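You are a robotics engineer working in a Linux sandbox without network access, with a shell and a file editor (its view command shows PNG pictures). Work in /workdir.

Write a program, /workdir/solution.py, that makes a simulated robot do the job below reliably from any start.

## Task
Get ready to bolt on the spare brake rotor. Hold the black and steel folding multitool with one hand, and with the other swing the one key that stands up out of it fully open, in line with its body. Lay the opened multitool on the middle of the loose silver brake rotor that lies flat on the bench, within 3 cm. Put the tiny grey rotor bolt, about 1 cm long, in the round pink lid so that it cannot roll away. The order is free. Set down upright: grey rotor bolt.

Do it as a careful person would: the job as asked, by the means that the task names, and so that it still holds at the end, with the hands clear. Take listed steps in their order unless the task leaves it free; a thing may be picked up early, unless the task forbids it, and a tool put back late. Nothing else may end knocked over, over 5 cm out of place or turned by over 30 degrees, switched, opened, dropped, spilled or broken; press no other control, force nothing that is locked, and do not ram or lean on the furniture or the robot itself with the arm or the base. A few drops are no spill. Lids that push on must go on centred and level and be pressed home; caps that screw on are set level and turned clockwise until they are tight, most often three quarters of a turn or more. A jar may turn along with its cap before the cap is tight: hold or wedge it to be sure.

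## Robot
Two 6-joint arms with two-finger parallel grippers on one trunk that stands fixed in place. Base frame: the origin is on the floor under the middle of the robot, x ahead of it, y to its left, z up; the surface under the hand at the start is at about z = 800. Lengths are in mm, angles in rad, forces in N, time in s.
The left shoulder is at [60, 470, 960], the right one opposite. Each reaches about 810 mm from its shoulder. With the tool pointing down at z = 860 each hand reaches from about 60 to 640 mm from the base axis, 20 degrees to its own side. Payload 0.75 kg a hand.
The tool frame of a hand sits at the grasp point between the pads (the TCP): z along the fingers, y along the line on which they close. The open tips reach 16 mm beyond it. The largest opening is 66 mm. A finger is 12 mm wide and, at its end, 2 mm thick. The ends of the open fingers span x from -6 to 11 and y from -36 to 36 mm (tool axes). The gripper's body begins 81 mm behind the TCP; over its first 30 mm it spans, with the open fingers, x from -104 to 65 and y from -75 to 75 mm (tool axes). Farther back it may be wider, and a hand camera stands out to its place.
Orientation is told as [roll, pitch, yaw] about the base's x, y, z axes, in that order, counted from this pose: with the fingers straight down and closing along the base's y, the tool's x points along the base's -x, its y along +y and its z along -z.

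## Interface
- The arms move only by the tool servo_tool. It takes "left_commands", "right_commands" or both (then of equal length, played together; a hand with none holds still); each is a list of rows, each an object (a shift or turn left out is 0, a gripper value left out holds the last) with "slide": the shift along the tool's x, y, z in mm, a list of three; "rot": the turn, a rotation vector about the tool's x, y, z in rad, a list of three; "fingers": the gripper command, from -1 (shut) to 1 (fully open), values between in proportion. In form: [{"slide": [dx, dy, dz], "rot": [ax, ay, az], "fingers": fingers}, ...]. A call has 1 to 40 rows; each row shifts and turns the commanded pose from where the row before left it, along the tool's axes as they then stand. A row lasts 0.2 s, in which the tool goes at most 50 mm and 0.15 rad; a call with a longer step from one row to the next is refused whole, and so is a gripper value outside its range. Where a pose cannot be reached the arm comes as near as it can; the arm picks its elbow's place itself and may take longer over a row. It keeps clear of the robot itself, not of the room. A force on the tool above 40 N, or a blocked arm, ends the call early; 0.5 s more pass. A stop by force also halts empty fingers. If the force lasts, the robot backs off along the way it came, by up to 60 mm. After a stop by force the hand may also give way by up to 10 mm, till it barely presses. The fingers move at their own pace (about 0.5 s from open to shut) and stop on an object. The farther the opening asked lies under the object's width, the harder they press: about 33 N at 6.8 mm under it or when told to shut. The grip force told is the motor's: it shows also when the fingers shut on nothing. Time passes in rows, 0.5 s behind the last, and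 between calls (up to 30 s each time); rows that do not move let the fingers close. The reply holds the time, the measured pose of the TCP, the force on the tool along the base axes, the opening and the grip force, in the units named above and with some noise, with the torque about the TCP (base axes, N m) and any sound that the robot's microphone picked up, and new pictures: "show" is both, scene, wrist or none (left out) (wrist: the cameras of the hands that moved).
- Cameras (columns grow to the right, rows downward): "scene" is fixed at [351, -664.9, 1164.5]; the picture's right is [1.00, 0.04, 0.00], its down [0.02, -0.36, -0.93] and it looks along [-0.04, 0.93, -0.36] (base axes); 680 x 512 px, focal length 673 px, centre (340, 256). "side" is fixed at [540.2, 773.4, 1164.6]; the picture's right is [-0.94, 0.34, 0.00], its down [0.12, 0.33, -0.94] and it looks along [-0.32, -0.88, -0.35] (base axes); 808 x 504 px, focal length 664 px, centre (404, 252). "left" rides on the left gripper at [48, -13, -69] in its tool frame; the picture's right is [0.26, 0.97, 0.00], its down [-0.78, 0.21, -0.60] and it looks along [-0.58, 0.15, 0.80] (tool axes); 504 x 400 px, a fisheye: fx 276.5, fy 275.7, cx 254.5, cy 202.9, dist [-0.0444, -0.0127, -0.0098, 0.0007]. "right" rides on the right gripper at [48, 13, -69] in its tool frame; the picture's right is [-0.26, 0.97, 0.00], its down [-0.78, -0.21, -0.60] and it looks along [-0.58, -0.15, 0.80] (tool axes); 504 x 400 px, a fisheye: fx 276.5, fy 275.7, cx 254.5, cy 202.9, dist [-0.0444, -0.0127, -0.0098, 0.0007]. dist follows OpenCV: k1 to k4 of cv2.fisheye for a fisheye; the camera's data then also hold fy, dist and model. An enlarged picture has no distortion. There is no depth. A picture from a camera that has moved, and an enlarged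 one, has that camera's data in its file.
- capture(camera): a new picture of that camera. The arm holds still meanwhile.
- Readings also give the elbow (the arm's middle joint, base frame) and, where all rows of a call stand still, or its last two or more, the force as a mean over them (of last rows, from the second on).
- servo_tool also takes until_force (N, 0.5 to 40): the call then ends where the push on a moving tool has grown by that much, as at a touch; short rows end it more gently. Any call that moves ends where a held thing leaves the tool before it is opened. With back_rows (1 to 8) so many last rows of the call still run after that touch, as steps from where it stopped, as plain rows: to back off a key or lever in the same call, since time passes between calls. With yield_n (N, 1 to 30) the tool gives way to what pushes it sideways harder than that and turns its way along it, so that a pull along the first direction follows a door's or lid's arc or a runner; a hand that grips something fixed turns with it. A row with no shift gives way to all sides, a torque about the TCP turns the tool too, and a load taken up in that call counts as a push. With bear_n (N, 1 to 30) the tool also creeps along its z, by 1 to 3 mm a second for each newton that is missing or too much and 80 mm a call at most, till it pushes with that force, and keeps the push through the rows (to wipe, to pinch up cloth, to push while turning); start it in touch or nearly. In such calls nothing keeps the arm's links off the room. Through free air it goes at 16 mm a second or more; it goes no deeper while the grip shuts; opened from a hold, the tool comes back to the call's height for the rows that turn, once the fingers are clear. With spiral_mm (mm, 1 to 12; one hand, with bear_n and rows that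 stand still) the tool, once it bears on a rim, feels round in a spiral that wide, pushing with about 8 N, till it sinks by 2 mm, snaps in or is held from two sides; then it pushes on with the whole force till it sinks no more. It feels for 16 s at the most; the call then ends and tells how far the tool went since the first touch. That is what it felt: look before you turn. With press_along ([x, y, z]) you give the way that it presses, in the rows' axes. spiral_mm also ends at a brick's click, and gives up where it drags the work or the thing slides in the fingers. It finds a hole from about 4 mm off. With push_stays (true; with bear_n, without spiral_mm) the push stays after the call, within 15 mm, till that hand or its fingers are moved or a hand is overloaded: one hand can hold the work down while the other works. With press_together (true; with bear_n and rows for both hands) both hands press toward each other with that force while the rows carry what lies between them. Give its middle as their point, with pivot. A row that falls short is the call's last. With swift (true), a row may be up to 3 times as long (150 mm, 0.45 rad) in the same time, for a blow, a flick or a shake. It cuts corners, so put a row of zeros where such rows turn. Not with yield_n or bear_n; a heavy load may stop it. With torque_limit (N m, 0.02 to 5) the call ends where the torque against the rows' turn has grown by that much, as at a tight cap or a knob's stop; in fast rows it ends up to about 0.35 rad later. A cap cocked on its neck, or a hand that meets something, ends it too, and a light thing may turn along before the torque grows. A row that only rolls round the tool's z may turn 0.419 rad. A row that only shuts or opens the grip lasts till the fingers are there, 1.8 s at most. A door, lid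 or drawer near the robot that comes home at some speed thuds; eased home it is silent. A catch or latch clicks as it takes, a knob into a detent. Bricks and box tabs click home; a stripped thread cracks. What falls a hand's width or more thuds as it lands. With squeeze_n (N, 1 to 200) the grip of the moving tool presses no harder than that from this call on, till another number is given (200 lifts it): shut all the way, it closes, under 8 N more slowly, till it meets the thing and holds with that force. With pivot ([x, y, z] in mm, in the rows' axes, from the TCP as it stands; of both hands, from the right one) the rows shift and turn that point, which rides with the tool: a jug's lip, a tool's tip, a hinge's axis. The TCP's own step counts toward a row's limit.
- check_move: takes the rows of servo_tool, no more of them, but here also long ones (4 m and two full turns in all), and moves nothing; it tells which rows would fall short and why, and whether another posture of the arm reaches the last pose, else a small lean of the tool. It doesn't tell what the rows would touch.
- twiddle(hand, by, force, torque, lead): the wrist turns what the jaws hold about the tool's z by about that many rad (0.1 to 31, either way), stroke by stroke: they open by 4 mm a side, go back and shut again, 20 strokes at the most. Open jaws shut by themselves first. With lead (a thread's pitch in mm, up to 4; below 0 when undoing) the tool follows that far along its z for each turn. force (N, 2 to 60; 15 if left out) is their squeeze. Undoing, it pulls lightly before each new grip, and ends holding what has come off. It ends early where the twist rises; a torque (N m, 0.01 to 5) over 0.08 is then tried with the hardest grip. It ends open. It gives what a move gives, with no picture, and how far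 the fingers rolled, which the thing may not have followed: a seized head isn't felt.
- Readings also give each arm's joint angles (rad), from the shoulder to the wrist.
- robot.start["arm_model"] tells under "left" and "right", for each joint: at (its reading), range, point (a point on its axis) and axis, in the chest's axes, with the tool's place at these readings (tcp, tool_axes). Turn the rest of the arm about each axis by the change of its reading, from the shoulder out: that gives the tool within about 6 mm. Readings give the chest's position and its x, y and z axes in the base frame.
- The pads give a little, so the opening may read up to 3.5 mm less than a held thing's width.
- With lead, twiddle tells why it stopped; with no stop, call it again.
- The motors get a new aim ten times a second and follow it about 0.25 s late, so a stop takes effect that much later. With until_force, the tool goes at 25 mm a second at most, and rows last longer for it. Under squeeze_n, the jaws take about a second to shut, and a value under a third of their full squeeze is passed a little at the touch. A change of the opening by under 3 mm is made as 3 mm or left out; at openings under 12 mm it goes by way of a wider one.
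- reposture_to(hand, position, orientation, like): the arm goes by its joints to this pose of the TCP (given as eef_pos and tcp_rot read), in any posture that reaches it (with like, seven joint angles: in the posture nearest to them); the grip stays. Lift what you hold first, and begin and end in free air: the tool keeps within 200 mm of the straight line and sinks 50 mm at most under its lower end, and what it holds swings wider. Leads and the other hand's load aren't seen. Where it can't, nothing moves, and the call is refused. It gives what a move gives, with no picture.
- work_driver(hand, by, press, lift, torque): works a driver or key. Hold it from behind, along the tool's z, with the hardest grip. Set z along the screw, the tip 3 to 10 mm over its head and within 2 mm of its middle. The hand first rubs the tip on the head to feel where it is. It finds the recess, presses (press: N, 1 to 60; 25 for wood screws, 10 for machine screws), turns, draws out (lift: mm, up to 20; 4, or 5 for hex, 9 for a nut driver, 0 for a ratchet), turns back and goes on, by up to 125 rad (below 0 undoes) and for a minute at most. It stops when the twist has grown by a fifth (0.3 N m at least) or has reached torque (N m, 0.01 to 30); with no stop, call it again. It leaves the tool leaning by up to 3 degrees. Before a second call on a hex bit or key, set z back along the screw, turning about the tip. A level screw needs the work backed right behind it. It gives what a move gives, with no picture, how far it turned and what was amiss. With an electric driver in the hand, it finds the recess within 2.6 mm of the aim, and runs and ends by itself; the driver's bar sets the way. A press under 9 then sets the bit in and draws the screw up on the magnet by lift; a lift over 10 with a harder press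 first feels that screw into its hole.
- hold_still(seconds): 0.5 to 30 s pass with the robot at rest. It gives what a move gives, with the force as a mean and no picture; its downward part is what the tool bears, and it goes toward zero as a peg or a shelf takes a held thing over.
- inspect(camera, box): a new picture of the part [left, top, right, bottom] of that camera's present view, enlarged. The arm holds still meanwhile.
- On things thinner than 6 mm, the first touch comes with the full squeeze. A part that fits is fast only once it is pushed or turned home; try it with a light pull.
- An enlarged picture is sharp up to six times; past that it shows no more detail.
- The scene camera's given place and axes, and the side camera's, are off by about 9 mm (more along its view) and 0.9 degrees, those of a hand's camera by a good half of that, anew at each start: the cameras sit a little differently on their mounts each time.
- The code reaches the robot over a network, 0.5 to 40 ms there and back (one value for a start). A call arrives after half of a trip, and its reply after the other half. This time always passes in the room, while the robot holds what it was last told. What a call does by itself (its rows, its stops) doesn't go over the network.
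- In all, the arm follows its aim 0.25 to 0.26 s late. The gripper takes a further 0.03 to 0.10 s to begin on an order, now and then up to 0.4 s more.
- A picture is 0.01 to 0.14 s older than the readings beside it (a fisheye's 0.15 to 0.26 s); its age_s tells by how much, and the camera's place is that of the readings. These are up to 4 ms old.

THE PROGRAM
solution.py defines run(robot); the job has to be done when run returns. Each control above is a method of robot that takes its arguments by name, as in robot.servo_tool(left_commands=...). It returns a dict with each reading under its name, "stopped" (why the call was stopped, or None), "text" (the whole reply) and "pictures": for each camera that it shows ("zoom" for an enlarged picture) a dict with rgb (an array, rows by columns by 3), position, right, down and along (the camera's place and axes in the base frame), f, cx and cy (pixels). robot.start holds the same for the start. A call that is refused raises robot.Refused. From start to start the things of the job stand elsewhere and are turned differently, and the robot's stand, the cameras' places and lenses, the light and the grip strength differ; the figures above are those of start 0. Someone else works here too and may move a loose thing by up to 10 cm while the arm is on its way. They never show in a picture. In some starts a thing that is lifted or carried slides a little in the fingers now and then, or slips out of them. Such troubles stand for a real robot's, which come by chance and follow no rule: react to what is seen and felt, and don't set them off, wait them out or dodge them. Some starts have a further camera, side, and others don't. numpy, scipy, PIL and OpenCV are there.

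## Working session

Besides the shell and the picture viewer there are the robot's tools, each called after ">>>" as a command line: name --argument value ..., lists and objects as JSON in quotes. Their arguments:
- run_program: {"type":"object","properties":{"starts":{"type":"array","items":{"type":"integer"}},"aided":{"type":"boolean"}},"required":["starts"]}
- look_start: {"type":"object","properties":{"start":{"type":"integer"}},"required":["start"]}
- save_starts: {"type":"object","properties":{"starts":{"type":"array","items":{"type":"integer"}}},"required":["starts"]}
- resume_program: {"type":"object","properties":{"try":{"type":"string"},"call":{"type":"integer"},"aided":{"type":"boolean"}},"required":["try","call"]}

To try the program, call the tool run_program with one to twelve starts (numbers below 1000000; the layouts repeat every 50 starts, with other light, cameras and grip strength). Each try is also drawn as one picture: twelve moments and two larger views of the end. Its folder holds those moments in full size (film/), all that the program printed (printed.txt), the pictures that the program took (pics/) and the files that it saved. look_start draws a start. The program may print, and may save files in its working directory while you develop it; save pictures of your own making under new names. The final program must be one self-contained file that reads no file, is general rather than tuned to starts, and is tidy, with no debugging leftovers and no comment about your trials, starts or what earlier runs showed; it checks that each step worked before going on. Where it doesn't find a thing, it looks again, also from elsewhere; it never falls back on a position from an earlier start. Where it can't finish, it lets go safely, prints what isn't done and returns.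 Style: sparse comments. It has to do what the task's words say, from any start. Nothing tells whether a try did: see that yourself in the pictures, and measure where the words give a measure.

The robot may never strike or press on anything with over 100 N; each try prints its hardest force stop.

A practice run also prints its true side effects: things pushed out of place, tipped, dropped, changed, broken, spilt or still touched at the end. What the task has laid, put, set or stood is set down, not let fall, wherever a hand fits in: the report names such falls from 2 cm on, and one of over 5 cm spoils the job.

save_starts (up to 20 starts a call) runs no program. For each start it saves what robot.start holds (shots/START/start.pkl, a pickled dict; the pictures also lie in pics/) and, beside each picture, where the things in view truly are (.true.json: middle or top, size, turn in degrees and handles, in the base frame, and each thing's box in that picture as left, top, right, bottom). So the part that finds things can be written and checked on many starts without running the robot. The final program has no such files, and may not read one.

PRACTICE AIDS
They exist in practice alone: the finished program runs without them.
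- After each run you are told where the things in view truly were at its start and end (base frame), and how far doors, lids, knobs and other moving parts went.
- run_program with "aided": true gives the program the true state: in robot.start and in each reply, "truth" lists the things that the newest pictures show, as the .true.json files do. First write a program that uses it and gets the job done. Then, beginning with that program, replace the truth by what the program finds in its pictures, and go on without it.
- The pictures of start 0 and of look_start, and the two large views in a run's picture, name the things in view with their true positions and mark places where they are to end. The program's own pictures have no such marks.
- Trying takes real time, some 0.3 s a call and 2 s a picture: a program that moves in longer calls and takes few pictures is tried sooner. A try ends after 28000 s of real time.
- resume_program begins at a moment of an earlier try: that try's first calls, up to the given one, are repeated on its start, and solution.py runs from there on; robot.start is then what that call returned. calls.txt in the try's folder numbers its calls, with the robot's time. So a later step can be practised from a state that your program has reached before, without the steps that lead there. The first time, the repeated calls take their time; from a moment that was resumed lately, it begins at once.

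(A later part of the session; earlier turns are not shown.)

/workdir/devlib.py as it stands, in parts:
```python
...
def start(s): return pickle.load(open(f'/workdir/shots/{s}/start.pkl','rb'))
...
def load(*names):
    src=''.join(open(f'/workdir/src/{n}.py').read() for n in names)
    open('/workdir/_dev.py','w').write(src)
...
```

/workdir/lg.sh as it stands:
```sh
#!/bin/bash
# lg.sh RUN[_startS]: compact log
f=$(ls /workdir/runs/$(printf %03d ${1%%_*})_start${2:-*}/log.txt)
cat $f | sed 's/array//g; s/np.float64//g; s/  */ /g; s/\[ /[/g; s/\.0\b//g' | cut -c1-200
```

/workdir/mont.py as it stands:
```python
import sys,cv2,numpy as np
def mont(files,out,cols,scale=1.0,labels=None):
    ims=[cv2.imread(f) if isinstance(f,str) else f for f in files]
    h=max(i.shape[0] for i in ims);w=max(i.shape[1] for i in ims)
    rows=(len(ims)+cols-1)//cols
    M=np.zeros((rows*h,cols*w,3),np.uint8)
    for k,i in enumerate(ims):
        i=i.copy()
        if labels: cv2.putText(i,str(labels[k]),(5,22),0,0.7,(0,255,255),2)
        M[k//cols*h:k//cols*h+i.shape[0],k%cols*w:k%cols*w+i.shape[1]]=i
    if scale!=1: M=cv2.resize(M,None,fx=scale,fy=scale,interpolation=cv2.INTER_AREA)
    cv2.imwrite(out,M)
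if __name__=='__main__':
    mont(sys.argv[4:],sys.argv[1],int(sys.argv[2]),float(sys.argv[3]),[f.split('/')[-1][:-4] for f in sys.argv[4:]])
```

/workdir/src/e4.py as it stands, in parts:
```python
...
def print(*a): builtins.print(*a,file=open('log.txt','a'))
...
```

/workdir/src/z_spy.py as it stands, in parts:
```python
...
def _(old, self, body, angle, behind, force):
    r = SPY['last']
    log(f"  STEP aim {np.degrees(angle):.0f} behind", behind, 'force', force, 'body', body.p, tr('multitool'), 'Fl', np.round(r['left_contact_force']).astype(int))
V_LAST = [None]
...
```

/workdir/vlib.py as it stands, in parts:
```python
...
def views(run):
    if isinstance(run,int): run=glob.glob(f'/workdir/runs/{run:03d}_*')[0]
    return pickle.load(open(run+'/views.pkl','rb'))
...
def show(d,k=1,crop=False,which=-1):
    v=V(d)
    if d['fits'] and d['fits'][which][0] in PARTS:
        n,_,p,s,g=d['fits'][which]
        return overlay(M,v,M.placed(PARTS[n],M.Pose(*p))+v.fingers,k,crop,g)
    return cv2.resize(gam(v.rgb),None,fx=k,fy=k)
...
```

```bash
cd /workdir && cat > tm.py <<'E'
import pickle,glob,sys,numpy as np,time
for rd in sorted(glob.glob(f'runs/{int(sys.argv[1]):03d}_*')):
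    C,_=pickle.load(open(rd+'/moves.pkl','rb'))
    s=''
    for k in ('servo_tool','inspect','capture'):
        d=[c[2] for c in C if c[0]==k]; s+=f" {k} n{len(d)} mean {np.mean(d):.1f}s sum {sum(d):.0f}"
    print(rd[9:],time.strftime('%H:%M',time.gmtime(C[0][1])),time.strftime('%H:%M',time.gmtime(C[-1][1])),s)
E
python3 tm.py 23
cat > ev.sh <<'E'
#!/bin/bash
# ev.sh RUN START: events only
./lg.sh $1 $2 | grep -v -e search -e '^ #' -e ' fit' -e '^FIND' -e '^KEY' -e '^PLAN' | sed 's/ err \[.*//; s/(//g; s/)//g; s/\. / /g; s/\.\]/]/g; s/ tilt 0//; s/SPOT //' | cut -c1-170
E
chmod +x ev.sh; ./ev.sh 23 1 | awk '/^MULTITOOL_STEP/{f=1} f' | head -60
```

```text
start1 04:22 04:32  servo_tool n169 mean 3.1s sum 526 inspect n27 mean 1.3s sum 36 capture n10 mean 1.4s sum 14
start35 04:22 04:36  servo_tool n142 mean 4.9s sum 700 inspect n51 mean 1.3s sum 68 capture n29 mean 1.5s sum 43
start39 04:22 04:37  servo_tool n157 mean 4.7s sum 732 inspect n54 mean 1.3s sum 71 capture n25 mean 1.4s sum 34
start40 04:22 04:42  servo_tool n205 mean 5.0s sum 1033 inspect n87 mean 1.3s sum 116 capture n30 mean 1.5s sum 45
start49 04:22 04:35  servo_tool n148 mean 4.6s sum 687 inspect n51 mean 1.3s sum 69 capture n28 mean 1.4s sum 38
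start8 04:22 04:41  servo_tool n221 mean 4.4s sum 969 inspect n74 mean 1.3s sum 93 capture n33 mean 1.3s sum 44
MULTITOOL_STEP #66 t83
 right multitool [496.4, -169.6, 807 ], -90, 0 true [496, -168, 807] yaw -90 key 70
 right multitool [492.2, -168.7, 807 ], -89, 0 true [496, -168, 807] yaw -90 key 70
 key v29 70 clarity 0.93 body yaw -89 true [496, -168, 807] yaw -90 key 70
SHIFT #74 t90 [492.2 -168.7 807 ]
 -> plan_shift ['right', [4, 3.14, 0.82], [480., 0., 807], -90]
 TEXT ["right hand out of reach, approached as far as the arm can: row 8 row 8: the arm can't take that pose from this posture; short by 13 mm and 0.122 rad"]
 TEXT ["right hand out of reach, approached as far as the arm can: row 3 row 3: the arm can't take that pose from this posture; short by 6 mm and 0.017 rad"]
 TEXT ["right hand out of reach, approached as far as the arm can: row 1 row 1: the arm can't take that pose from this posture; short by 13 mm and 0.017 rad"]
 TEXT ["right hand out of reach, approached as far as the arm can: row 1 row 1: the arm can't take that pose from this posture; short by 16 mm and 0.017 rad"]
 TEXT ["right hand out of reach, approached as far as the arm can: row 1 row 1: the arm can't take that pose from this posture; short by 21 mm and 0.035 rad"]
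 TEXT ["right hand out of reach, approached as far as the arm can: row 1 row 1: the arm can't take that pose from this posture; short by 23 mm and 0.035 rad"]
 TEXT ["right hand out of reach, approached as far as the arm can: row 1 row 1: the arm can't take that pose from this posture; short by 28 mm and 0.035 rad"]
 TEXT ["right hand out of reach, approached as far as the arm can: row 1 row 1: the arm can't take that pose from this posture; short by 31 mm and 0.052 rad"]
 TEXT ["right hand out of reach, approached as far as the arm can: row 1 row 1: the arm can't take that pose from this posture; short by 34 mm and 0.052 rad"]
 TEXT ["right hand out of reach, approached as far as the arm can: row 1 row 1: the arm can't take that pose from this posture; short by 38 mm and 0.052 rad"]
 TEXT ["right hand out of reach, approached as far as the arm can: row 1 row 1: the arm can't take that pose from this posture; short by 39 mm and 0.052 rad"]
 TEXT ["right hand out of reach, approached as far as the arm can: row 1 row 1: the arm can't take that pose from this posture; short by 40 mm and 0.07 rad"]
TROUBLE the right hand does not get to its place
RECOVER #87 t105
MULTITOOL_STEP #102 t128
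 TEXT ['right hand out of reach, approached as far as the arm can: row 8 row 8: joint 5 at its end 1 is at the shoulder; short by 9 mm and 0.14 rad']
 TEXT ['right hand out of reach, approached as far as the arm can: row 1 row 1: joint 5 at its end 1 is at the shoulder; short by 23 mm and 0.052 rad']
 TEXT ['right hand out of reach, approached as far as the arm can: row 1 row 1: joint 5 at its end 1 is at the shoulder; short by 30 mm and 0.052 rad']
 TEXT ['right hand out of reach, approached as far as the arm can: row 1 row 1: joint 5 at its end 1 is at the shoulder; short by 32 mm and 0.07 rad']
 TEXT ['right hand out of reach, approached as far as the arm can: row 1 row 1: joint 5 at its end 1 is at the shoulder; short by 32 mm and 0.07 rad']
 TEXT ['right hand out of reach, approached as far as the arm can: row 1 row 1: joint 5 at its end 1 is at the shoulder; short by 29 mm and 0.052 rad']
 TEXT ['right hand out of reach, approached as far as the arm can: row 1 row 1: joint 5 at its end 1 is at the shoulder; short by 37 mm and 0.07 rad']
 TEXT ['right hand out of reach, approached as far as the arm can: row 1 row 1: joint 5 at its end 1 is at the shoulder; short by 36 mm and 0.07 rad']
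 TEXT ['right hand out of reach, approached as far as the arm can: row 1 row 1: joint 5 at its end 1 is at the shoulder; short by 38 mm and 0.07 rad']
 TEXT ['right hand out of reach, approached as far as the arm can: row 1 row 1: joint 5 at its end 1 is at the shoulder; short by 40 mm and 0.087 rad']
 TEXT ['right hand out of reach, approached as far as the arm can: row 1 row 1: joint 5 at its end 1 is at the shoulder; short by 40 mm and 0.087 rad']
 TEXT ['right hand out of reach, approached as far as the arm can: row 1 row 1: joint 5 at its end 1 is at the shoulder; short by 40 mm and 0.087 rad']
 TEXT ['right hand out of reach, approached as far as the arm can: row 1 row 1: joint 5 at its end 1 is at the shoulder; short by 43 mm and 0.087 rad']
TROUBLE the right hand does not get to its place
RECOVER #115 t140
 TEXT ['right hand out of reach, approached as far as the arm can: row 1 row 1: joint 5 at its end 1 is at the shoulder; short by 4 mm and 0.052 rad']
MULTITOOL_STEP #132 t171
 right multitool [497.9, -168.3, 807 ], -90, 0 true [496, -168, 807] yaw -90 key 70
 TEXT ['stopped in row 8 right hand: the force on the tool passed its limit at 47 N the readings are from after the stop; the commanded pose is now the measured one']
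TROUBLE the right arm stopped in row 8 right hand: the force on the tool passed its limit at 47 N the readings are from after the stop; the commanded pose is now the meas
RECOVER #142 t192
MULTITOOL_STEP #146 t200
 right multitool [496.2, -169.9, 807 ], -90, 0 true [496, -168, 807] yaw -90 key 70
 right multitool [493.1, -169 , 807 ], -89, 0 true [496, -168, 807] yaw -90 key 70
 key v36 70 clarity 0.94 body yaw -89 true [496, -168, 807] yaw -90 key 70
SHIFT #154 t209 [493.1 -169 807 ]
 -> plan_shift ['right', [4, 3.14, 0.82], [480., 0., 807], -90]
 TEXT ["right hand out of reach, approached as far as the arm can: row 8 row 8: the arm can't take that pose from this posture; short by 10 mm and 0.105 rad"]
 TEXT ["right hand out of reach, approached as far as the arm can: row 1 row 1: the arm can't take that pose from this posture; short by 6 mm and 0.017 rad"]
 TEXT ["right hand out of reach, approached as far as the arm can: row 1 row 1: the arm can't take that pose from this posture; short by 16 mm and 0.017 rad"]
TROUBLE the right hand does not get to its place
RECOVER #167 t228
 TEXT ["right hand out of reach, approached as far as the arm can: row 1 row 1: the arm can't take that pose from this posture; short by 12 mm and 0.14 rad"]
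 TEXT ["right hand out of reach, approached as far as the arm can: row 2 row 2: the arm can't take that pose from this posture; short by 8 mm and 0 rad"]
 TEXT ["right hand out of reach, approached as far as the arm can: row 1 row 1: the arm can't take that pose from this posture; short by 33 mm and 0.052 rad"]
RECOVER #191 t259
```

```bash
cd /workdir && ./ev.sh 23 40 | grep -v -e 'pink lid' -e 'rotor' -e STEP\ aim -e multitool | head -80
```

```text
BOLT_STEP #0 t0
 right bolt [600.6, -96.4, 808.6], 3, 0 true [597, -89, 805] yaw 166
 -> plan_bolt [1.13, 0.79]
 right bolt [600.6, -99.8, 808.6], 3, 0 true [597, -89, 805] yaw 166
 -> plan_bolt [1.12, 0.79]
 right bolt [600.2, -100.5, 808.6], 3, 0 true [597, -89, 805] yaw 166
 right bolt None true [539, -54, 803] yaw -154 tilt 74
TROUBLE the bolt is no longer where it was
RECOVER #27 t41
BOLT_STEP #31 t51
 right bolt None true [539, -54, 803] yaw -154 tilt 74
 right bolt [539.9, -60.8, 804.7], 157, 74 true [539, -54, 803] yaw -154 tilt 74
 -> plan_bolt [5.88, 0.79]
 right bolt [536.5, -57.9, 804.7], 152, 74 true [539, -54, 803] yaw -154 tilt 74
 -> plan_bolt [5.8, 0.79]
 right bolt None true [539, -54, 803] yaw -154 tilt 74
TROUBLE the bolt is no longer where it was
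RECOVER #47 t70
BOLT_STEP #51 t81
 right bolt [539.6, -59.9, 804.7], 154, 74 true [539, -54, 803] yaw -154 tilt 74
 -> plan_bolt [5.82, 0.79]
 right bolt [537.1, -57.1, 804.7], 152, 74 true [539, -54, 803] yaw -154 tilt 74
 -> plan_bolt [5.8, 0.79]
 right bolt None true [539, -54, 803] yaw -154 tilt 74
TROUBLE the bolt is no longer where it was
RECOVER #66 t99
BOLT_STEP #70 t110
 right bolt [540 , -59.5, 804.7], 153, 74 true [539, -54, 803] yaw -154 tilt 74
 -> plan_bolt [5.82, 0.79]
 right bolt [537.2, -57 , 804.7], 154, 74 true [539, -54, 803] yaw -154 tilt 74
 -> plan_bolt [5.83, 0.79]
 right bolt None true [539, -54, 803] yaw -154 tilt 74
TROUBLE the bolt is no longer where it was
RECOVER #85 t129
MULTITOOL_STEP #89 t139
 key v47 71 clarity 0.81 body yaw -92 true [572, 18, 807] yaw -90 key 70
SHIFT #107 t163 [565.7 1.2 807 ]
 -> plan_shift ['right', [4, 2.97, 0.82], [320., 140., 807], -90]
CARRY #123 t194 right [319.2 135.5 804.2]
 HELD v52 [0.24] change [-0.7 -2 -0 ] [0.5 -0.2 5.2] [-5.1 0 1.5] at [322.3 140.4 831.4] -90 0.4 true [315, 148, 831] yaw -100 key 70
PUT_DOWN #128 t203 right [319.2 135.5 804.2]
MULTITOOL_STEP #137 t216
 key v57 70 clarity 0.96 body yaw -101 true [313, 148, 807] yaw -100 key 70
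SHIFT #147 t232 [309.2 136.8 807 ]
 -> plan_shift ['left', [-12, 0, 0.09], [320., 140., 807], -90]
CARRY #156 t250 left [320 152.3 803.7]
 HELD v62 [0.86] change [0.1 0.1 -0.9] [-1.1 -0.5 0.1] [-12.6 0 -2.2] at [321.8 140.1 827.2] -90 0.4 true [325, 150, 827] yaw -88 key 70
PUT_DOWN #161 t256 left [320 152.3 803.7]
MULTITOOL_STEP #170 t268
 key v67 70 clarity 0.96 body yaw -90 true [323, 149, 807] yaw -88 key 70
SWING_KEY #199 t310
 key v75 70 clarity 0.95 body yaw -88 true [324, 149, 808] yaw -88 key 70
STROKE #209 t327 [330.9 144.5 807 ] key_cross 1.22 2.27 0.21
 key v79 128 clarity 0.93 body yaw -89 true [325, 150, 808] yaw -88 key 129
STROKE #233 t358 [332.1 144.7 807 ] key_fork 2.23 3.25 0.16
 key v85 180 clarity 0.94 body yaw -88 true [327, 150, 808] yaw -88 key 180
 HELD v86 [0.73] change [1 -0 0.5] [-1 -0 -0.1] [-17.4 0 12.6] at [322.8 140.4 807.2] -90 0.3 true [327, 150, 808] yaw -88 key 180
CARRY #253 t391 left [408.6 271.2 806.3]
 HELD v87 [0.65] change [0.7 -0.1 0.5] [-0.1 -0.3 -0.1] [-17.4 0 12.6] at [404.5 249.7 825.8] -93 0.8 true [406, 261, 826] yaw -91 tilt 1 key 180
CARRY #258 t396 left [407.3 273.5 806.3]
 HELD v90 [0.66] change [0.7 -0.1 0.3] [0.2 -0.7 -0.1] [-17.4 0 12.6] at [406.2 252.6 826.7] -93 0.5 true [407, 263, 827] yaw -91 tilt 1 key 180
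PUT_DOWN #262 t398 left [407 273.4 806.3]
MULTITOOL_STEP #272 t411
 key v97 181 clarity 0.84 body yaw -93 true [408, 260, 809] yaw -92 key 180
BOLT_STEP #282 t422
 right bolt [539.8, -59.7, 804.7], 153, 74 true [539, -54, 803] yaw -154 tilt 74
 -> plan_bolt [5.82, 0.79]
 right bolt [538.7, -58.5, 804.7], 152, 74 true [539, -54, 803] yaw -154 tilt 74
 -> plan_bolt [5.8, 0.79]
 right bolt [538.4, -58.8, 804.7], -32, 74 true [539, -54, 803] yaw -154 tilt 74
 right bolt None true [539, -54, 803] yaw -154 tilt 74
TROUBLE the bolt is no longer where it was
RECOVER #300 t447
BOLT_STEP #304 t458
 right bolt [539.8, -59.7, 804.7], 154, 74 true [539, -54, 803] yaw -154 tilt 74
 -> plan_bolt [5.82, 0.79]
 right bolt [538.4, -58.6, 804.7], 153, 74 true [539, -54, 803] yaw -154 tilt 74
 -> plan_bolt [5.81, 0.79]
 right bolt [537.9, -58.2, 804.7], -30, 74 true [539, -54, 803] yaw -154 tilt 74
 right bolt None true [539, -54, 803] yaw -154 tilt 74
```

```bash
cd /workdir && ./lg.sh 23 40 | awk '/^BOLT_STEP #31/,/^RECOVER/' | grep -v 'pink' | cut -c1-150;  ./lg.sh 23 40 | awk '/^BOLT_STEP #282/,/^RECOVER/' | grep  -e search -e fit | tail -12| cut -c1-150; cat > vw.py <<'E'
from vlib import *
vs=views(glob.glob(f'runs/{int(sys.argv[1]):03d}_start{sys.argv[2]}')[0]); ids=[int(a) for a in sys.argv[3:]]
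ims=[show(vs[i]) for i in ids]
S=440
ims=[cv2.resize(i,None,fx=S/max(i.shape[:2]),fy=S/max(i.shape[:2]),interpolation=cv2.INTER_AREA if max(i.shape)>S else cv2.INTER_CUBIC) for i in ims]
mont(ims,'v/a.png',min(4,len(ids)) if len(ids) not in (5,6) else 3,1.0,ids)
E
python3 - <<'E'
from devlib import *
m=start(1)['arm_model']['right']; print(m['range'], m['at'])
C,Mv=pickle.load(open('runs/023_start1/moves.pkl','rb'))
for m in Mv:
    if 74<=m['n']<=78 or 88<=m['n']<=90 or m['n'] in (102,103,104,142): print(m['n'],m['aims'][-1],m['q'],np.array(m['j']))
E
```

```text
BOLT_STEP #31 t51
 #32 r t56 n18 at [353. -107. 969.] err [-0.8 -0.9 -2.1] F [0 0 -2] w 66
FIND #33 t56 right bolt
 #34 r t59 n12 at [531.7 -149.5 968.2] err [2.6 -1.9 1.9] F [-6 -6 -3] w 66
 search v14 bolt r35 0.1s [0.11, 0.08, 0.08, 0.07]
 SPOT right bolt None true [539, -54, 803] yaw -154 tilt 74 err [0. 0.4 -2.2 -0.4 2.1] -0.8 lag [-4 2 -13 27 -15 2]
 search v15 bolt r115 0.4s [0.78, 0.33, 0.32, 0.2]
 fit v16 bolt 0.48 by [-1.1 0.5 -0.7] to [540.2 -60.4 804. ] yaw 155 tilt 75.9 []
 SPOT right bolt (([539.9, -60.8, 804.7]), 157, 74) true [539, -54, 803] yaw -154 tilt 74 err [0. 0.4 -2.2 -0.4 2.1] -0.8 lag [-4 2 -13 27 -15 2]
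PLAN_BOLT #37 t59 right [539.9 -60.8 804.7]
 -> plan_bolt [5.88, 0.79]
 #38 r t63 n16 at [464.7 -26.9 890.4] err [-0.4 1.4 -0.1] F [-7 -13 -1] w 26
 #39 r t65 n6 at [485.1 -36.2 868.2] err [-0.6 0.9 0.5] F [5 10 1] w 26
 search v17 bolt r20 0.0s [0.7, 0.04, 0.01, 0.01]
 fit v18 bolt 0.40 by [2.1 -1. -1.8] to [539.1 -59.5 802.9] yaw 155 tilt 74.9 []
 SPOT right bolt (([536.5, -57.9, 804.7]), 152, 74) true [539, -54, 803] yaw -154 tilt 74 err [0. 0.4 -2.2 -0.4 2.1] -0.8 lag [-4 2 -7 27 -8 8]
PLAN_BOLT #41 t65 right [536.5 -57.9 804.7]
 -> plan_bolt [5.8, 0.79]
 #42 r t66 n5 at [464.5 -27.7 882.2] err [6. -0.4 5.1] F [4 8 -4] w 26
 #43 r t68 n4 at [462.8 -18.3 894.9] err [-2.9 0.9 -4. ] F [1 1 1] w 26
 #44 r t70 n9 at [507.2 -43.3 838. ] err [1.3 -0.7 1.2] F [-12 -19 -1] w 26
 search v19 bolt r30 0.1s [0.71, 0.41, 0.03, 0.02]
 fit v20 bolt 0.35 by [1.4 -0.5 -1.8] to [539.6 -59.6 802.9] yaw -30 tilt 77.1 []
 fit v21 bolt 0.11 by [-0.2 -0.1 0.1] to [561.4 -28. 804.8] yaw -38 tilt 74.1 []
 SPOT right bolt None true [539, -54, 803] yaw -154 tilt 74 err [0. 0.4 -2.2 -0.4 2.1] -0.8 lag [-4 0 -12 37 -5 7]
TROUBLE the bolt is no longer where it was
RECOVER #47 t70
 search v99 pink lid r35 0.0s [0.94, 0, 0, 0]
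 search v99 pink lid r35 0.0s [0.94, 0, 0, 0]
 search v99 pink lid r35 0.0s [0.92, 0, 0, 0]
 fit v99 pink lid 0.98 by [-3.6 -3.8 3.6] to [408.9 -35.5 799.6] yaw 0 tilt 1 []
 search v100 bolt r35 0.1s [0.87, 0.04, 0.02, 0.01]
 fit v101 bolt 0.59 by [0. 0.1 -0.9] to [540.3 -59.4 803.8] yaw 154 tilt 70.4 []
 search v102 bolt r20 0.1s [0.72, 0.01, 0.01, 0]
 fit v103 bolt 0.42 by [1.7 -0.8 -1.4] to [540.9 -59.9 803.3] yaw 153 tilt 75.4 []
 search v104 bolt r30 0.1s [0.72, 0.04, 0.03, 0.02]
 fit v105 bolt 0.43 by [2.1 -1.4 -1.8] to [541.4 -61. 802.9] yaw -29 tilt 77.4 []
 search v106 bolt r8 0.0s [0.65, 0, 0, 0]
 fit v107 bolt 0.35 by [2. -1.4 -1.4] to [539.2 -59.6 803.3] yaw -32 tilt 76.4 []
[[-3.05433, 3.05433], [-1.81514, 1.22173], [0.0, 0.0], [0.03491, 3.10669], [-3.05433, 3.05433], [-1.8326, 2.19911], [-3.05433, 3.05433]] [0.54629, -0.23492, 0.0, 1.87134, 0.00017, 1.51355, 0.54454]
75 [ 0.12  0.92  1.48  0.96  1.13 -1.99] [ 0.58  1.25  2.   -0.87  0.05  0.88] [ 0.58  0.12  0.    2.2  -0.83  0.06  0.84]
76 [ 0.11  0.91  1.47  0.96  1.13 -1.99] [ 0.57  1.25  2.02 -0.84  0.04  0.85] [ 0.57  0.12  0.    2.22 -0.8   0.04  0.81]
77 [ 0.11  0.91  1.47  0.96  1.13 -1.99] [ 0.55  1.25  2.04 -0.93  0.03  0.95] [ 0.55  0.12  0.    2.23 -0.89  0.03  0.9 ]
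78 [ 0.1   0.9   1.46  0.96  1.13 -1.99] [ 0.55  1.26  2.04 -0.95  0.03  0.96] [ 0.55  0.12  0.    2.24 -0.96  0.03  0.97]
88 [ 0.06  0.86  1.42  0.96  1.13 -1.99] [ 0.52  1.28  2.09 -1.14  0.01  1.16] [ 0.52  0.1   0.    2.29 -1.16  0.02  1.18]
89 [ 0.46  1.31  2.06 -0.22  0.05  0.24] [ 0.96  0.95  1.47 -0.76  1.2   1.91] [ 0.96  0.43  0.    1.66 -0.76  1.2   1.91]
90 [ 0.46  1.31  2.07 -0.22  0.05  0.24] [ 0.96  0.95  1.49 -0.76  1.2   1.92] [ 0.96  0.42  0.    1.68 -0.76  1.2   1.92]
102 [-0.27  1.78  1.93  0.    1.43 -0.27] [-0.25  1.79  1.94 -0.01  1.42 -0.25] [ 0.25 -0.42  0.    2.13  0.02  1.42  0.24]
103 [ 0.49  1.38  1.73  0.02  0.72 -0.04] [ 0.86  0.33  0.32 -0.39  2.2   2.38] [ 0.86  1.04  0.    0.52 -0.39  2.19  2.38]
104 [ 0.48  1.38  1.73  0.02  0.72 -0.04] [ 0.87  0.33  0.33 -0.36  2.2   2.42] [ 0.87  1.05  0.    0.53 -0.36  2.2   2.42]
142 [ 0.67  1.21  1.85 -1.08  0.56  1.61] [ 0.98  1.19  2.1  -0.63  0.41  0.98] [ 0.98  0.19  0.    2.29 -0.63  0.41  0.98]
```

```bash
cd /workdir && python3 vw.py 23 40 11 12 16 18 20 103 105 107; python3 - <<'E'
from devlib import *
C,Mv=pickle.load(open('runs/023_start1/moves.pkl','rb'))
for m in Mv:
    if m['n']==75: print(m['q0']); print(m['aims'])
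E
```

```text
[ 0.84  1.19  1.9  -1.1   0.56  1.62]
[[ 0.83  1.22  1.91 -1.11  0.54  1.61]
 [ 0.82  1.23  1.92 -1.12  0.51  1.59]
 [ 0.79  1.24  1.94 -1.14  0.46  1.56]
 [ 0.76  1.25  1.96 -1.17  0.38  1.51]
 [ 0.71  1.27  1.98 -1.19  0.29  1.43]
 [ 0.65  1.28  2.   -1.15  0.17  1.29]
 [ 0.58  1.28  2.01 -0.68  0.06  0.7 ]
 [ 0.5   1.24  1.99  1.15  0.11 -1.27]
 [ 0.42  1.22  1.97  1.31  0.25 -1.57]
 [ 0.35  1.19  1.93  1.29  0.39 -1.69]
 [ 0.29  1.16  1.88  1.23  0.53 -1.77]
 [ 0.24  1.11  1.81  1.17  0.66 -1.83]
 [ 0.19  1.07  1.74  1.12  0.78 -1.88]
 [ 0.16  1.02  1.67  1.07  0.88 -1.91]
 [ 0.14  0.98  1.61  1.03  0.97 -1.94]
 [ 0.13  0.95  1.55  0.99  1.04 -1.97]
 [ 0.12  0.92  1.51  0.97  1.09 -1.98]
 [ 0.11  0.91  1.48  0.96  1.12 -1.99]
 [ 0.11  0.9   1.47  0.95  1.13 -2.  ]
 [ 0.11  0.9   1.47  0.95  1.13 -2.  ]
 [ 0.12  0.92  1.48  0.96  1.13 -1.99]]
```

View /workdir/v/a.png

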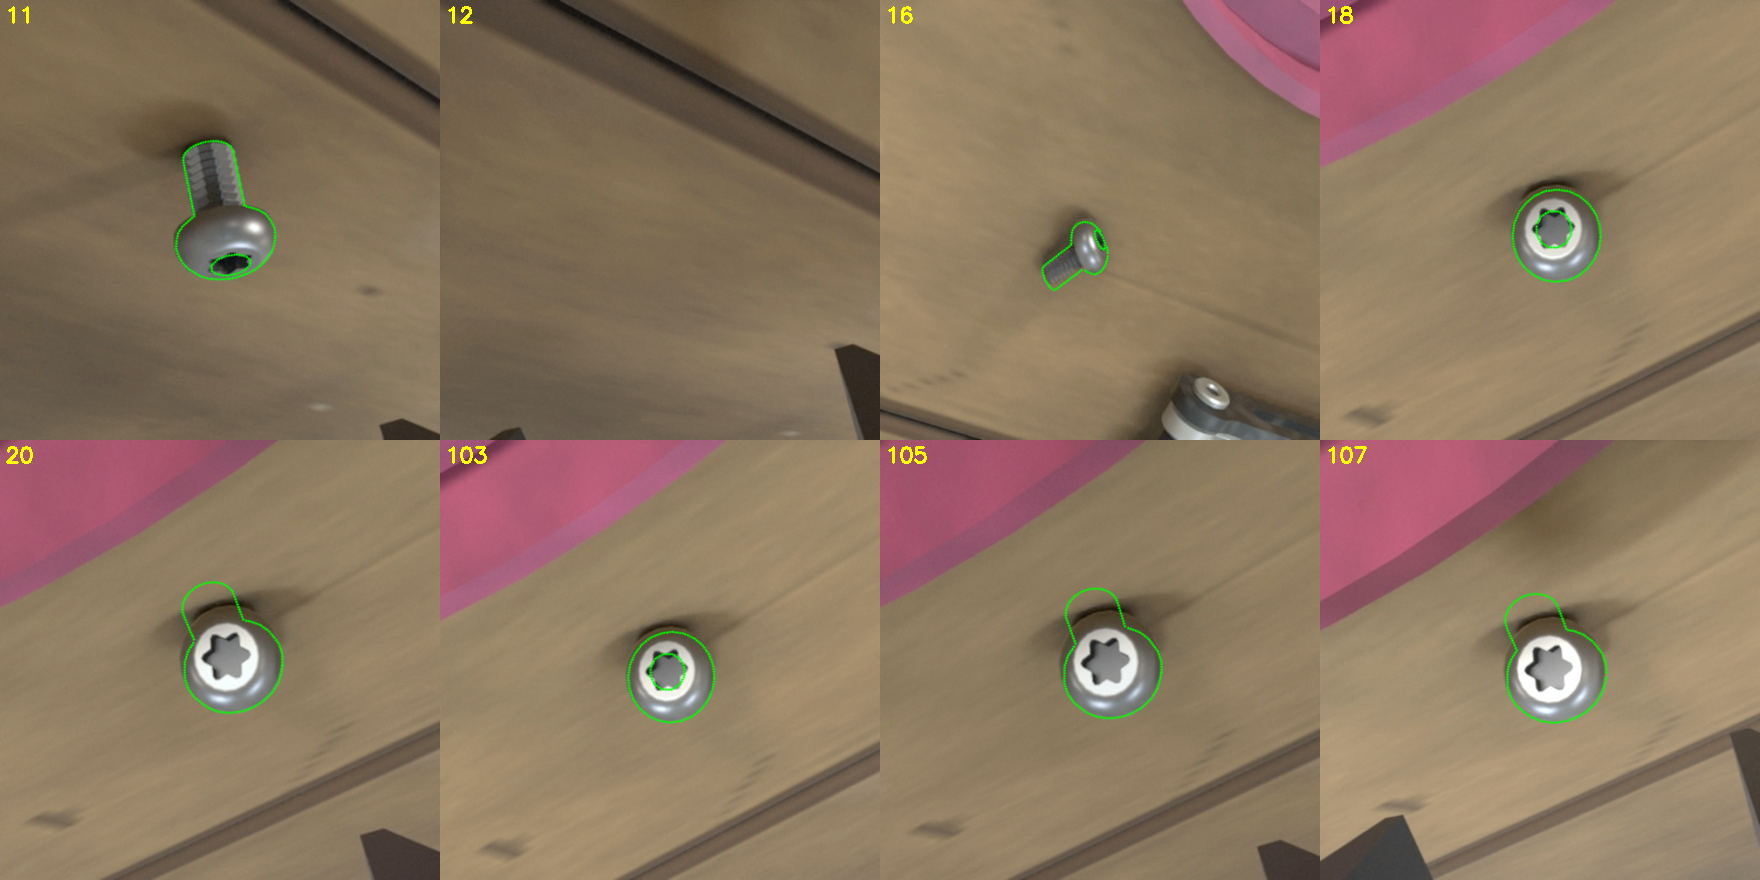

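```bash
cd /workdir && for s in 8 35 39 49; do echo == $s; ./ev.sh 23 $s | grep -e TROUBLE -e '^STROKE' -e 'STEP aim' -e ' key v' -e None.true -e plan_ -e TEXT | sed 's/body \[[^]]*\] //; s/ STEP aim//; s/behind//; s/force//;s/true //' | cut -c1-120; done
```

```text
== 8
 -> plan_bolt [0.51, 0.09]
 -> plan_bolt [0.51, 0.09]
 right bolt None [566, -280, 803] yaw -112 tilt 74
TROUBLE the bolt is no longer where it was
 right bolt None [566, -280, 803] yaw -112 tilt 74
 -> plan_bolt [5.31, 0.66]
 -> plan_bolt [5.27, 0.66]
 right bolt None [566, -280, 803] yaw -112 tilt 74
TROUBLE the bolt is no longer where it was
 -> plan_bolt [5.29, 0.66]
 -> plan_bolt [5.28, 0.66]
 key v52 70 clarity 0.80 body yaw -89 [591, 73, 807] yaw -90 key 70
 -> plan_shift ['left', [-12, 0.35, 0.82], [500., 0., 807], -90]
 key v62 70 clarity 0.93 body yaw -71 [499, -14, 807] yaw -72 key 70
 -> plan_shift ['left', [-12, 0, 0.7], [500., 0., 807], -81]
 key v72 70 clarity 0.92 body yaw -81 [498, -7, 807] yaw -82 key 70
 key v80 70 clarity 0.87 body yaw -79 [494, -9, 807] yaw -79 key 70
STROKE #244 t332 [504.2 -9.6 807 ] key_cross 1.22 2.27 0.21
 82  [1.8 4.6 2.9]  [5.9 2.3 1.5] [494, -9, 808] yaw -80 tilt 1 key 78.9 Fl [0 -2 11]
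 94  [0.8 3.5 2.1]  [6.3 4.1 2.5] [494, -9, 808] yaw -80 tilt 1 key 90.2 Fl [1 -2 11]
 106  [1.9 3 2.4]  [7.2 5.6 3.7] [494, -9, 808] yaw -80 tilt 1 key 97.9 Fl [0 -2 11]
 118  [0.8 0.3 0.5]  [7.6 5.7 3.9] [494, -9, 808] yaw -80 tilt 1 key 111 Fl [0 -2 11]
 130  [1.9 -1.8 -0.3]  [8.6 4.8 3.8] [494, -9, 807] yaw -80 tilt 1 key 122.1 Fl [2 -3 11]
 key v84 122 clarity 0.86 body yaw -81 [493, -11, 808] yaw -82 tilt 2 key 122.2
STROKE #270 t365 [500.4 -11.3 807 ] key_fork 2.13 3.25 0.16
 131  [4.7 -0.3 1 ]  [7.3 -0.2 0.5] [493, -11, 808] yaw -81 tilt 2 key 122.7 Fl [-2 2 12]
 140  [2.1 2.6 3.3]  [8.4 1.1 2.2] [493, -11, 808] yaw -82 tilt 2 key 137 Fl [-1 1 12]
 149  [-0.5 2.1 3.1]  [8.1 2.2 3.7] [493, -11, 808] yaw -82 tilt 2 key 149.9 Fl [0 0 12]
 158  [0.6 1.3 2.8]  [8.4 2.9 5.1] [493, -11, 808] yaw -82 tilt 2 key 158.2 Fl [-1 2 13]
 167  [-0.7 0.1 1 ]  [8.1 2.9 5.6] [493, -11, 808] yaw -81 tilt 2 key 169.4 Fl [-1 1 11]
 176  [-0.1 -1.8 -0.7]  [8 2 5.3] [493, -11, 808] yaw -81 tilt 2 key 178.3 Fl [-1 1 12]
 185  [3.7 -2.1 -2.5]  [9.8 1 4 ] [494, -11, 808] yaw -81 tilt 1 key 180 Fl [-1 1 12]
 186  [4.2 -1.5 -2.7]  [12 0.2 2.7] [494, -11, 808] yaw -81 tilt 1 key 180 Fl [4 -2 12]
 186  [4.4 -1.8 -2.5]  [14.1 -0.7 1.5] [494, -11, 808] yaw -81 tilt 1 key 180 Fl [6 -3 14]
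 key v90 181 clarity 0.97 body yaw -80 [494, -11, 808] yaw -81 tilt 1 key 180
 key v102 180 clarity 0.83 body yaw -88 [463, 168, 809] yaw -88 key 180
== 35
 -> plan_bolt [-0.31, 0.44]
 -> plan_bolt [-0.31, 0.44]
 left brake rotor None [349, 277, 801] yaw 84
 key v36 70 clarity 0.92 body yaw -89 [510, 168, 807] yaw -90 key 70
 -> plan_shift ['left', [-12, 0.17, 0.7], [500., -20., 807], -90]
 key v46 70 clarity 0.95 body yaw -79 [496, -24, 807] yaw -79 key 70
 key v54 70 clarity 0.80 body yaw -81 [496, -25, 807] yaw -80 key 70
STROKE #144 t203 [498.1 -31.2 807 ] key_cross 1.22 2.27 0.21
 82  [3.4 2.5 -1.5]  [6.7 1.3 -0.8] [493, -26, 807] yaw -80 key 77.3 Fl [7 -8 10]
 94  [2.1 1.3 -1 ]  [7.7 1.9 -1.3] [491, -27, 807] yaw -81 key 89.7 Fl [-3 -2 9]
 106  [5.1 1.1 -0.6]  [10.3 2.5 -1.5] [488, -29, 807] yaw -81 key 93.9 Fl [-3 -4 10]
 118  [-1.1 -1.4 0.3]  [9.7 1.8 -1.4] [488, -29, 807] yaw -81 key 115.6 Fl [-2 -4 10]
 130  [1.6 -1.5 0.2]  [10.5 1 -1.3] [488, -29, 807] yaw -81 key 123.9 Fl [-2 -3 9]
 key v58 124 clarity 0.96 body yaw -82 [488, -29, 807] yaw -81 key 124
STROKE #167 t233 [490.7 -35.4 807 ] key_fork 2.16 3.25 0.16
 133  [3.9 3.2 4.2]  [7 1.6 2.1] [487, -29, 807] yaw -81 key 125 Fl [9 -8 10]
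 142  [6.1 3.6 3.4]  [10 3.4 3.8] [487, -29, 807] yaw -81 key 130.5 Fl [9 -9 11]
 151  [-0.3 0.3 1.2]  [9.9 3.6 4.4] [487, -29, 807] yaw -81 key 150.2 Fl [8 -8 10]
 160  [-1.4 0.1 1.3]  [9.2 3.6 5 ] [487, -29, 807] yaw -81 key 162.2 Fl [7 -8 10]
 169  [0.1 -0.4 0.1]  [9.2 3.4 5 ] [487, -28, 807] yaw -81 key 169.2 Fl [7 -6 9]
 178  [0.9 -0.6 -0.3]  [9.7 3.2 4.9] [487, -28, 807] yaw -81 key 177.1 Fl [6 -7 10]
 186  [4.5 0 -1.1]  [11.9 3.2 4.3] [487, -28, 807] yaw -81 key 180 Fl [6 -5 10]
 186  [4.3 0.1 -1.9]  [14.1 3.2 3.3] [487, -28, 807] yaw -81 key 180 Fl [4 -5 11]
 key v64 179 clarity 0.98 body yaw -81 [486, -28, 807] yaw -81 key 180
 left brake rotor None [349, 277, 801] yaw 84
 key v75 180 clarity 0.75 body yaw -82 [352, 283, 809] yaw -82 key 180
== 39
 -> plan_bolt [0.63, 0.26]
 -> plan_bolt [0.62, 0.26]
 key v29 70 clarity 0.91 body yaw -89 [594, -173, 807] yaw -90 key 70
 -> plan_shift ['right', [4, 2.97, 0.7], [500., 0., 807], -90]
 key v44 70 clarity 0.93 body yaw -102 [506, -6, 807] yaw -101 key 70
 key v52 70 clarity 0.81 body yaw -101 [507, -7, 807] yaw -102 key 70
STROKE #148 t208 [500.5 -2.8 807 ] key_cross 1.22 2.27 0.21
 82  [-1.6 5.3 -2.1]  [4.2 2.6 -1.1] [507, -6, 807] yaw -102 key 84 Fl [-1 0 14]
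 94  [1.6 3.1 0.4]  [5 4.2 -0.9] [506, -7, 807] yaw -102 key 91.4 Fl [-1 0 12]
 106  [1.6 2.6 1 ]  [5.8 5.5 -0.4] [506, -7, 807] yaw -102 key 102.2 Fl [-16 9 12]
 118  [-0.8 -4 -2.9]  [5.4 3.5 -1.8] [506, -7, 807] yaw -102 key 116.6 Fl [-13 8 12]
 130  [0.3 -4.9 -3 ]  [5.5 1 -3.3] [506, -7, 807] yaw -102 key 127.1 Fl [-12 8 14]
 key v56 126 clarity 0.94 body yaw -102 [506, -8, 807] yaw -102 key 127.8
STROKE #171 t238 [500.5 -3.9 807 ] key_fork 2.2 3.25 0.16
 135  [0.6 0.1 1.9]  [5.3 0 1 ] [506, -8, 807] yaw -102 key 134 Fl [2 -1 15]
 144  [3.6 -1 1.9]  [7.1 -0.5 1.9] [506, -8, 807] yaw -102 key 139.3 Fl [1 -1 13]
 153  [-2.2 -1.5 1.6]  [6 -1.2 2.7] [506, -8, 807] yaw -102 key 156.9 Fl [2 -2 14]
 162  [-0.9 -0.6 0.7]  [5.6 -1.5 3.1] [506, -8, 807] yaw -102 key 164.4 Fl [2 0 14]
 171  [0.7 0.6 -0.6]  [6 -1.2 2.8] [506, -8, 807] yaw -102 key 171.4 Fl [1 -1 14]
 180  [0.9 0.7 -0.6]  [6.4 -0.8 2.5] [506, -8, 807] yaw -102 key 180 Fl [1 0 14]
 186  [4.6 1.1 -0.3]  [8.7 -0.3 2.4] [506, -8, 807] yaw -102 key 180 Fl [0 -1 14]
 186  [4.5 1.1 -0.4]  [10.9 0.3 2.2] [506, -8, 807] yaw -102 key 180 Fl [2 -1 15]
 key v62 178 clarity 0.97 body yaw -101 [507, -8, 808] yaw -102 tilt 1 key 180
 key v74 180 clarity 0.93 body yaw -101 [465, 245, 809] yaw -101 key 180
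== 49
 -> plan_bolt [0.61, 0.26]
 -> plan_bolt [0.61, 0.26]
 key v34 70 clarity 0.95 body yaw -92 [438, 24, 807] yaw -90 key 70
 -> plan_shift ['left', [-12, 0, 0.7], [440., 20., 807], -90]
 key v44 70 clarity 0.94 body yaw -91 [451, 24, 807] yaw -89 key 70
 key v52 71 clarity 0.84 body yaw -88 [451, 24, 807] yaw -89 key 70
STROKE #143 t201 [457.7 20.9 807 ] key_cross 1.24 2.27 0.21
 83  [-1.9 8.7 0.2]  [4.1 4.4 0.1] [451, 24, 807] yaw -89 key 84.8 Fl [1 -3 9]
 95  [0.4 7 0.7]  [4.3 6 0.4] [451, 24, 807] yaw -89 key 91.7 Fl [1 -2 10]
 107  [0.1 3.8 0.6]  [4.3 6 0.7] [450, 24, 807] yaw -89 key 103.4 Fl [1 -4 8]
 119  [-3.3 -0.5 -3.1]  [2.7 5.7 -0.8] [450, 24, 807] yaw -89 key 118.4 Fl [1 -2 10]
 130  [0.1 -1.7 -3.2]  [2.7 4.9 -2.4] [450, 24, 807] yaw -90 key 124.7 Fl [1 -3 9]
 key v56 126 clarity 0.86 body yaw -90 [449, 22, 808] yaw -90 key 126.4
STROKE #167 t232 [457.2 19.3 807 ] key_fork 2.2 3.25 0.16
 135  [-0 0.9 2.9]  [5 0.4 1.5] [449, 23, 807] yaw -90 key 133.9 Fl [3 -2 9]
 144  [1.7 -1 0.9]  [5.9 -0 1.9] [449, 23, 807] yaw -90 key 140.8 Fl [1 -4 9]
 153  [-1.9 -0.4 -0.1]  [4.9 -0.2 1.9] [449, 23, 807] yaw -90 key 155.5 Fl [1 -2 9]
 162  [0.6 -0.1 0.2]  [5.2 -0.3 1.9] [449, 23, 807] yaw -90 key 160.7 Fl [1 -2 10]
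 171  [0.9 -0.5 0.1]  [5.6 -0.6 2 ] [449, 23, 807] yaw -90 key 169.9 Fl [2 -2 9]
 180  [0.1 -0.5 0 ]  [5.7 -0.8 2 ] [449, 23, 807] yaw -90 key 180 Fl [1 -2 9]
 186  [4 2 -1.9]  [7.7 0.2 1 ] [449, 23, 807] yaw -90 key 180 Fl [1 -2 10]
 186  [3.9 1 -1 ]  [9.6 0.7 0.5] [449, 23, 807] yaw -90 key 180 Fl [1 0 9]
 key v62 180 clarity 0.97 body yaw -90 [449, 23, 807] yaw -90 key 180
 key v74 180 clarity 0.89 body yaw -102 [401, 178, 809] yaw -100 key 180
```

```bash
cd /workdir && ./lg.sh 23 35 | grep -B12 'rotor None' | grep -e 'search' -e ' fit' -e None -e FIND -e HELD| cut -c1-130; ./lg.sh 23 8 | grep -B6 'bolt None' | cut -c1-130
```

```text
 fit v24 bolt 0.70 by [0.2 0.4 -0.5] to [348.5 57.3 810.1] yaw 5 tilt 1 []
FIND #72 t94 left brake rotor
 search v26 brake rotor r35 0.0s [0.01, 0, 0, 0]
 search v26 brake rotor r35 0.0s [0.02, 0, 0, 0]
 search v26 brake rotor r35 0.0s [0.01, 0, 0, 0]
 search v26 brake rotor r35 0.0s [0.02, 0, 0, 0]
 search v26 brake rotor r35 0.0s [0.01, 0, 0, 0]
 SPOT left brake rotor None true [349, 277, 801] yaw 84 tilt 0 err [0. 0. 0. 0. 0.] 0 lag [-3 5 -18 8 -8 6]
 search v67 brake rotor r110 0.0s [0.24, 0.04, 0.02, 0.02]
 search v67 brake rotor r110 0.0s [0.29, 0.04, 0.02, 0.02]
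 search v67 brake rotor r110 0.0s [0.09, 0.04, 0.02, 0.01]
 fit v68 brake rotor 0.66 by [-1.4 4.5 2.1] to [354.5 279.6 798.1] yaw 0 tilt 0.7 []
 HELD v69 [0.61] change [-0.1 -0.1 0.7] [-0.4 -1.1 -0.1] [-16.7 0. 13.7] at [351.7 288. 829. ] -83 0.3 true [347, 286, 832] yaw -8
 search v70 brake rotor r110 0.0s [0.16, 0.04, 0.03, 0.02]
 search v70 brake rotor r110 0.0s [0.22, 0.04, 0.03, 0.03]
 search v70 brake rotor r110 0.0s [0.06, 0.04, 0.03, 0.02]
 SPOT left brake rotor None true [349, 277, 801] yaw 84 tilt 0 err [-0.4 -0.2 1.9 -0.5 1.4] -0.2 lag [-4 5 -17 31 -7 2]
 SPOT right bolt (([514.9, -213.3, 808.6]), 7, 0) true [509, -214, 805] yaw -99 tilt 0 err [-0.2 -0. -0.5 -2.2 0.6] -0.5 lag [-1 2
PLAN_BOLT #19 t31 right [514.9 -213.3 808.6]
 -> plan_bolt [0.51, 0.09]
 #20 r t33 n4 at [508.2 -215.9 887.8] err [0.4 1.1 2.2] F [8 6 2] w 26.1
 #21 r t34 n6 at [509.6 -215.2 854.6] err [1.7 1. -0.8] F [-12 -8 -1] w 26.1
 search v10 bolt r30 0.1s [0.08, 0.04, 0.04, 0.03]
 SPOT right bolt None true [566, -280, 803] yaw -112 tilt 74 err [-0.2 -0. -0.5 -2.2 0.6] -0.5 lag [-1 -1 -14 16 -3 3]
--
 search v11 pink lid r35 0.0s [0.86, 0, 0, 0]
 fit v11 pink lid 0.98 by [-6.8 -3.7 4.8] to [367.5 -150. 800.8] yaw -0 tilt 1 []
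 SPOT right pink lid (([367.6, -149.8, 800. ]), 0, 0) true [360, -153, 806] yaw -170 tilt 0 err [-0.1 0.1 -0.5 -2.3 0.6] -1 lag [-
FIND #28 t47 right bolt
 #29 r t50 n12 at [489.2 -226.4 986.5] err [0.6 1.3 1.3] F [-11 -6 -7] w 66
 search v12 bolt r35 0.1s [0.22, 0.15, 0.07, 0.04]
 SPOT right bolt None true [566, -280, 803] yaw -112 tilt 74 err [-0.1 0.1 -0.5 -2.3 0.6] -1 lag [-5 1 -17 16 -7 0]
--
 #53 r t75 n3 at [568.5 -274.5 801.1] err [0.3 -0.9 -1.7] F [-12 -9 0] w 26.1
 #54 r t76 n3 at [569.3 -274.6 800.6] err [-0.7 -0.2 -2.2] F [-7 -6 1] w 26.1
 #55 r t77 n3 at [570.9 -273.4 801.4] err [-2. 1.9 -4.1] F [-15 -10 2] w 26.1
 #56 r t78 n3 at [569.9 -272.6 800.7] err [1.4 -0.5 -0.2] F [-7 -5 -2] w 26.1
 search v21 bolt r8 0.0s [0.5, 0, 0, 0]
 fit v22 bolt 0.45 by [1.1 -0.7 -1. ] to [569.8 -276.1 803.7] yaw 121 tilt 73.1 []
 SPOT right bolt None true [566, -280, 803] yaw -112 tilt 74 err [-0.1 0.1 -0.5 -2.3 0.6] 1.3 lag [-7 -1 -6 28 -7 6]
```

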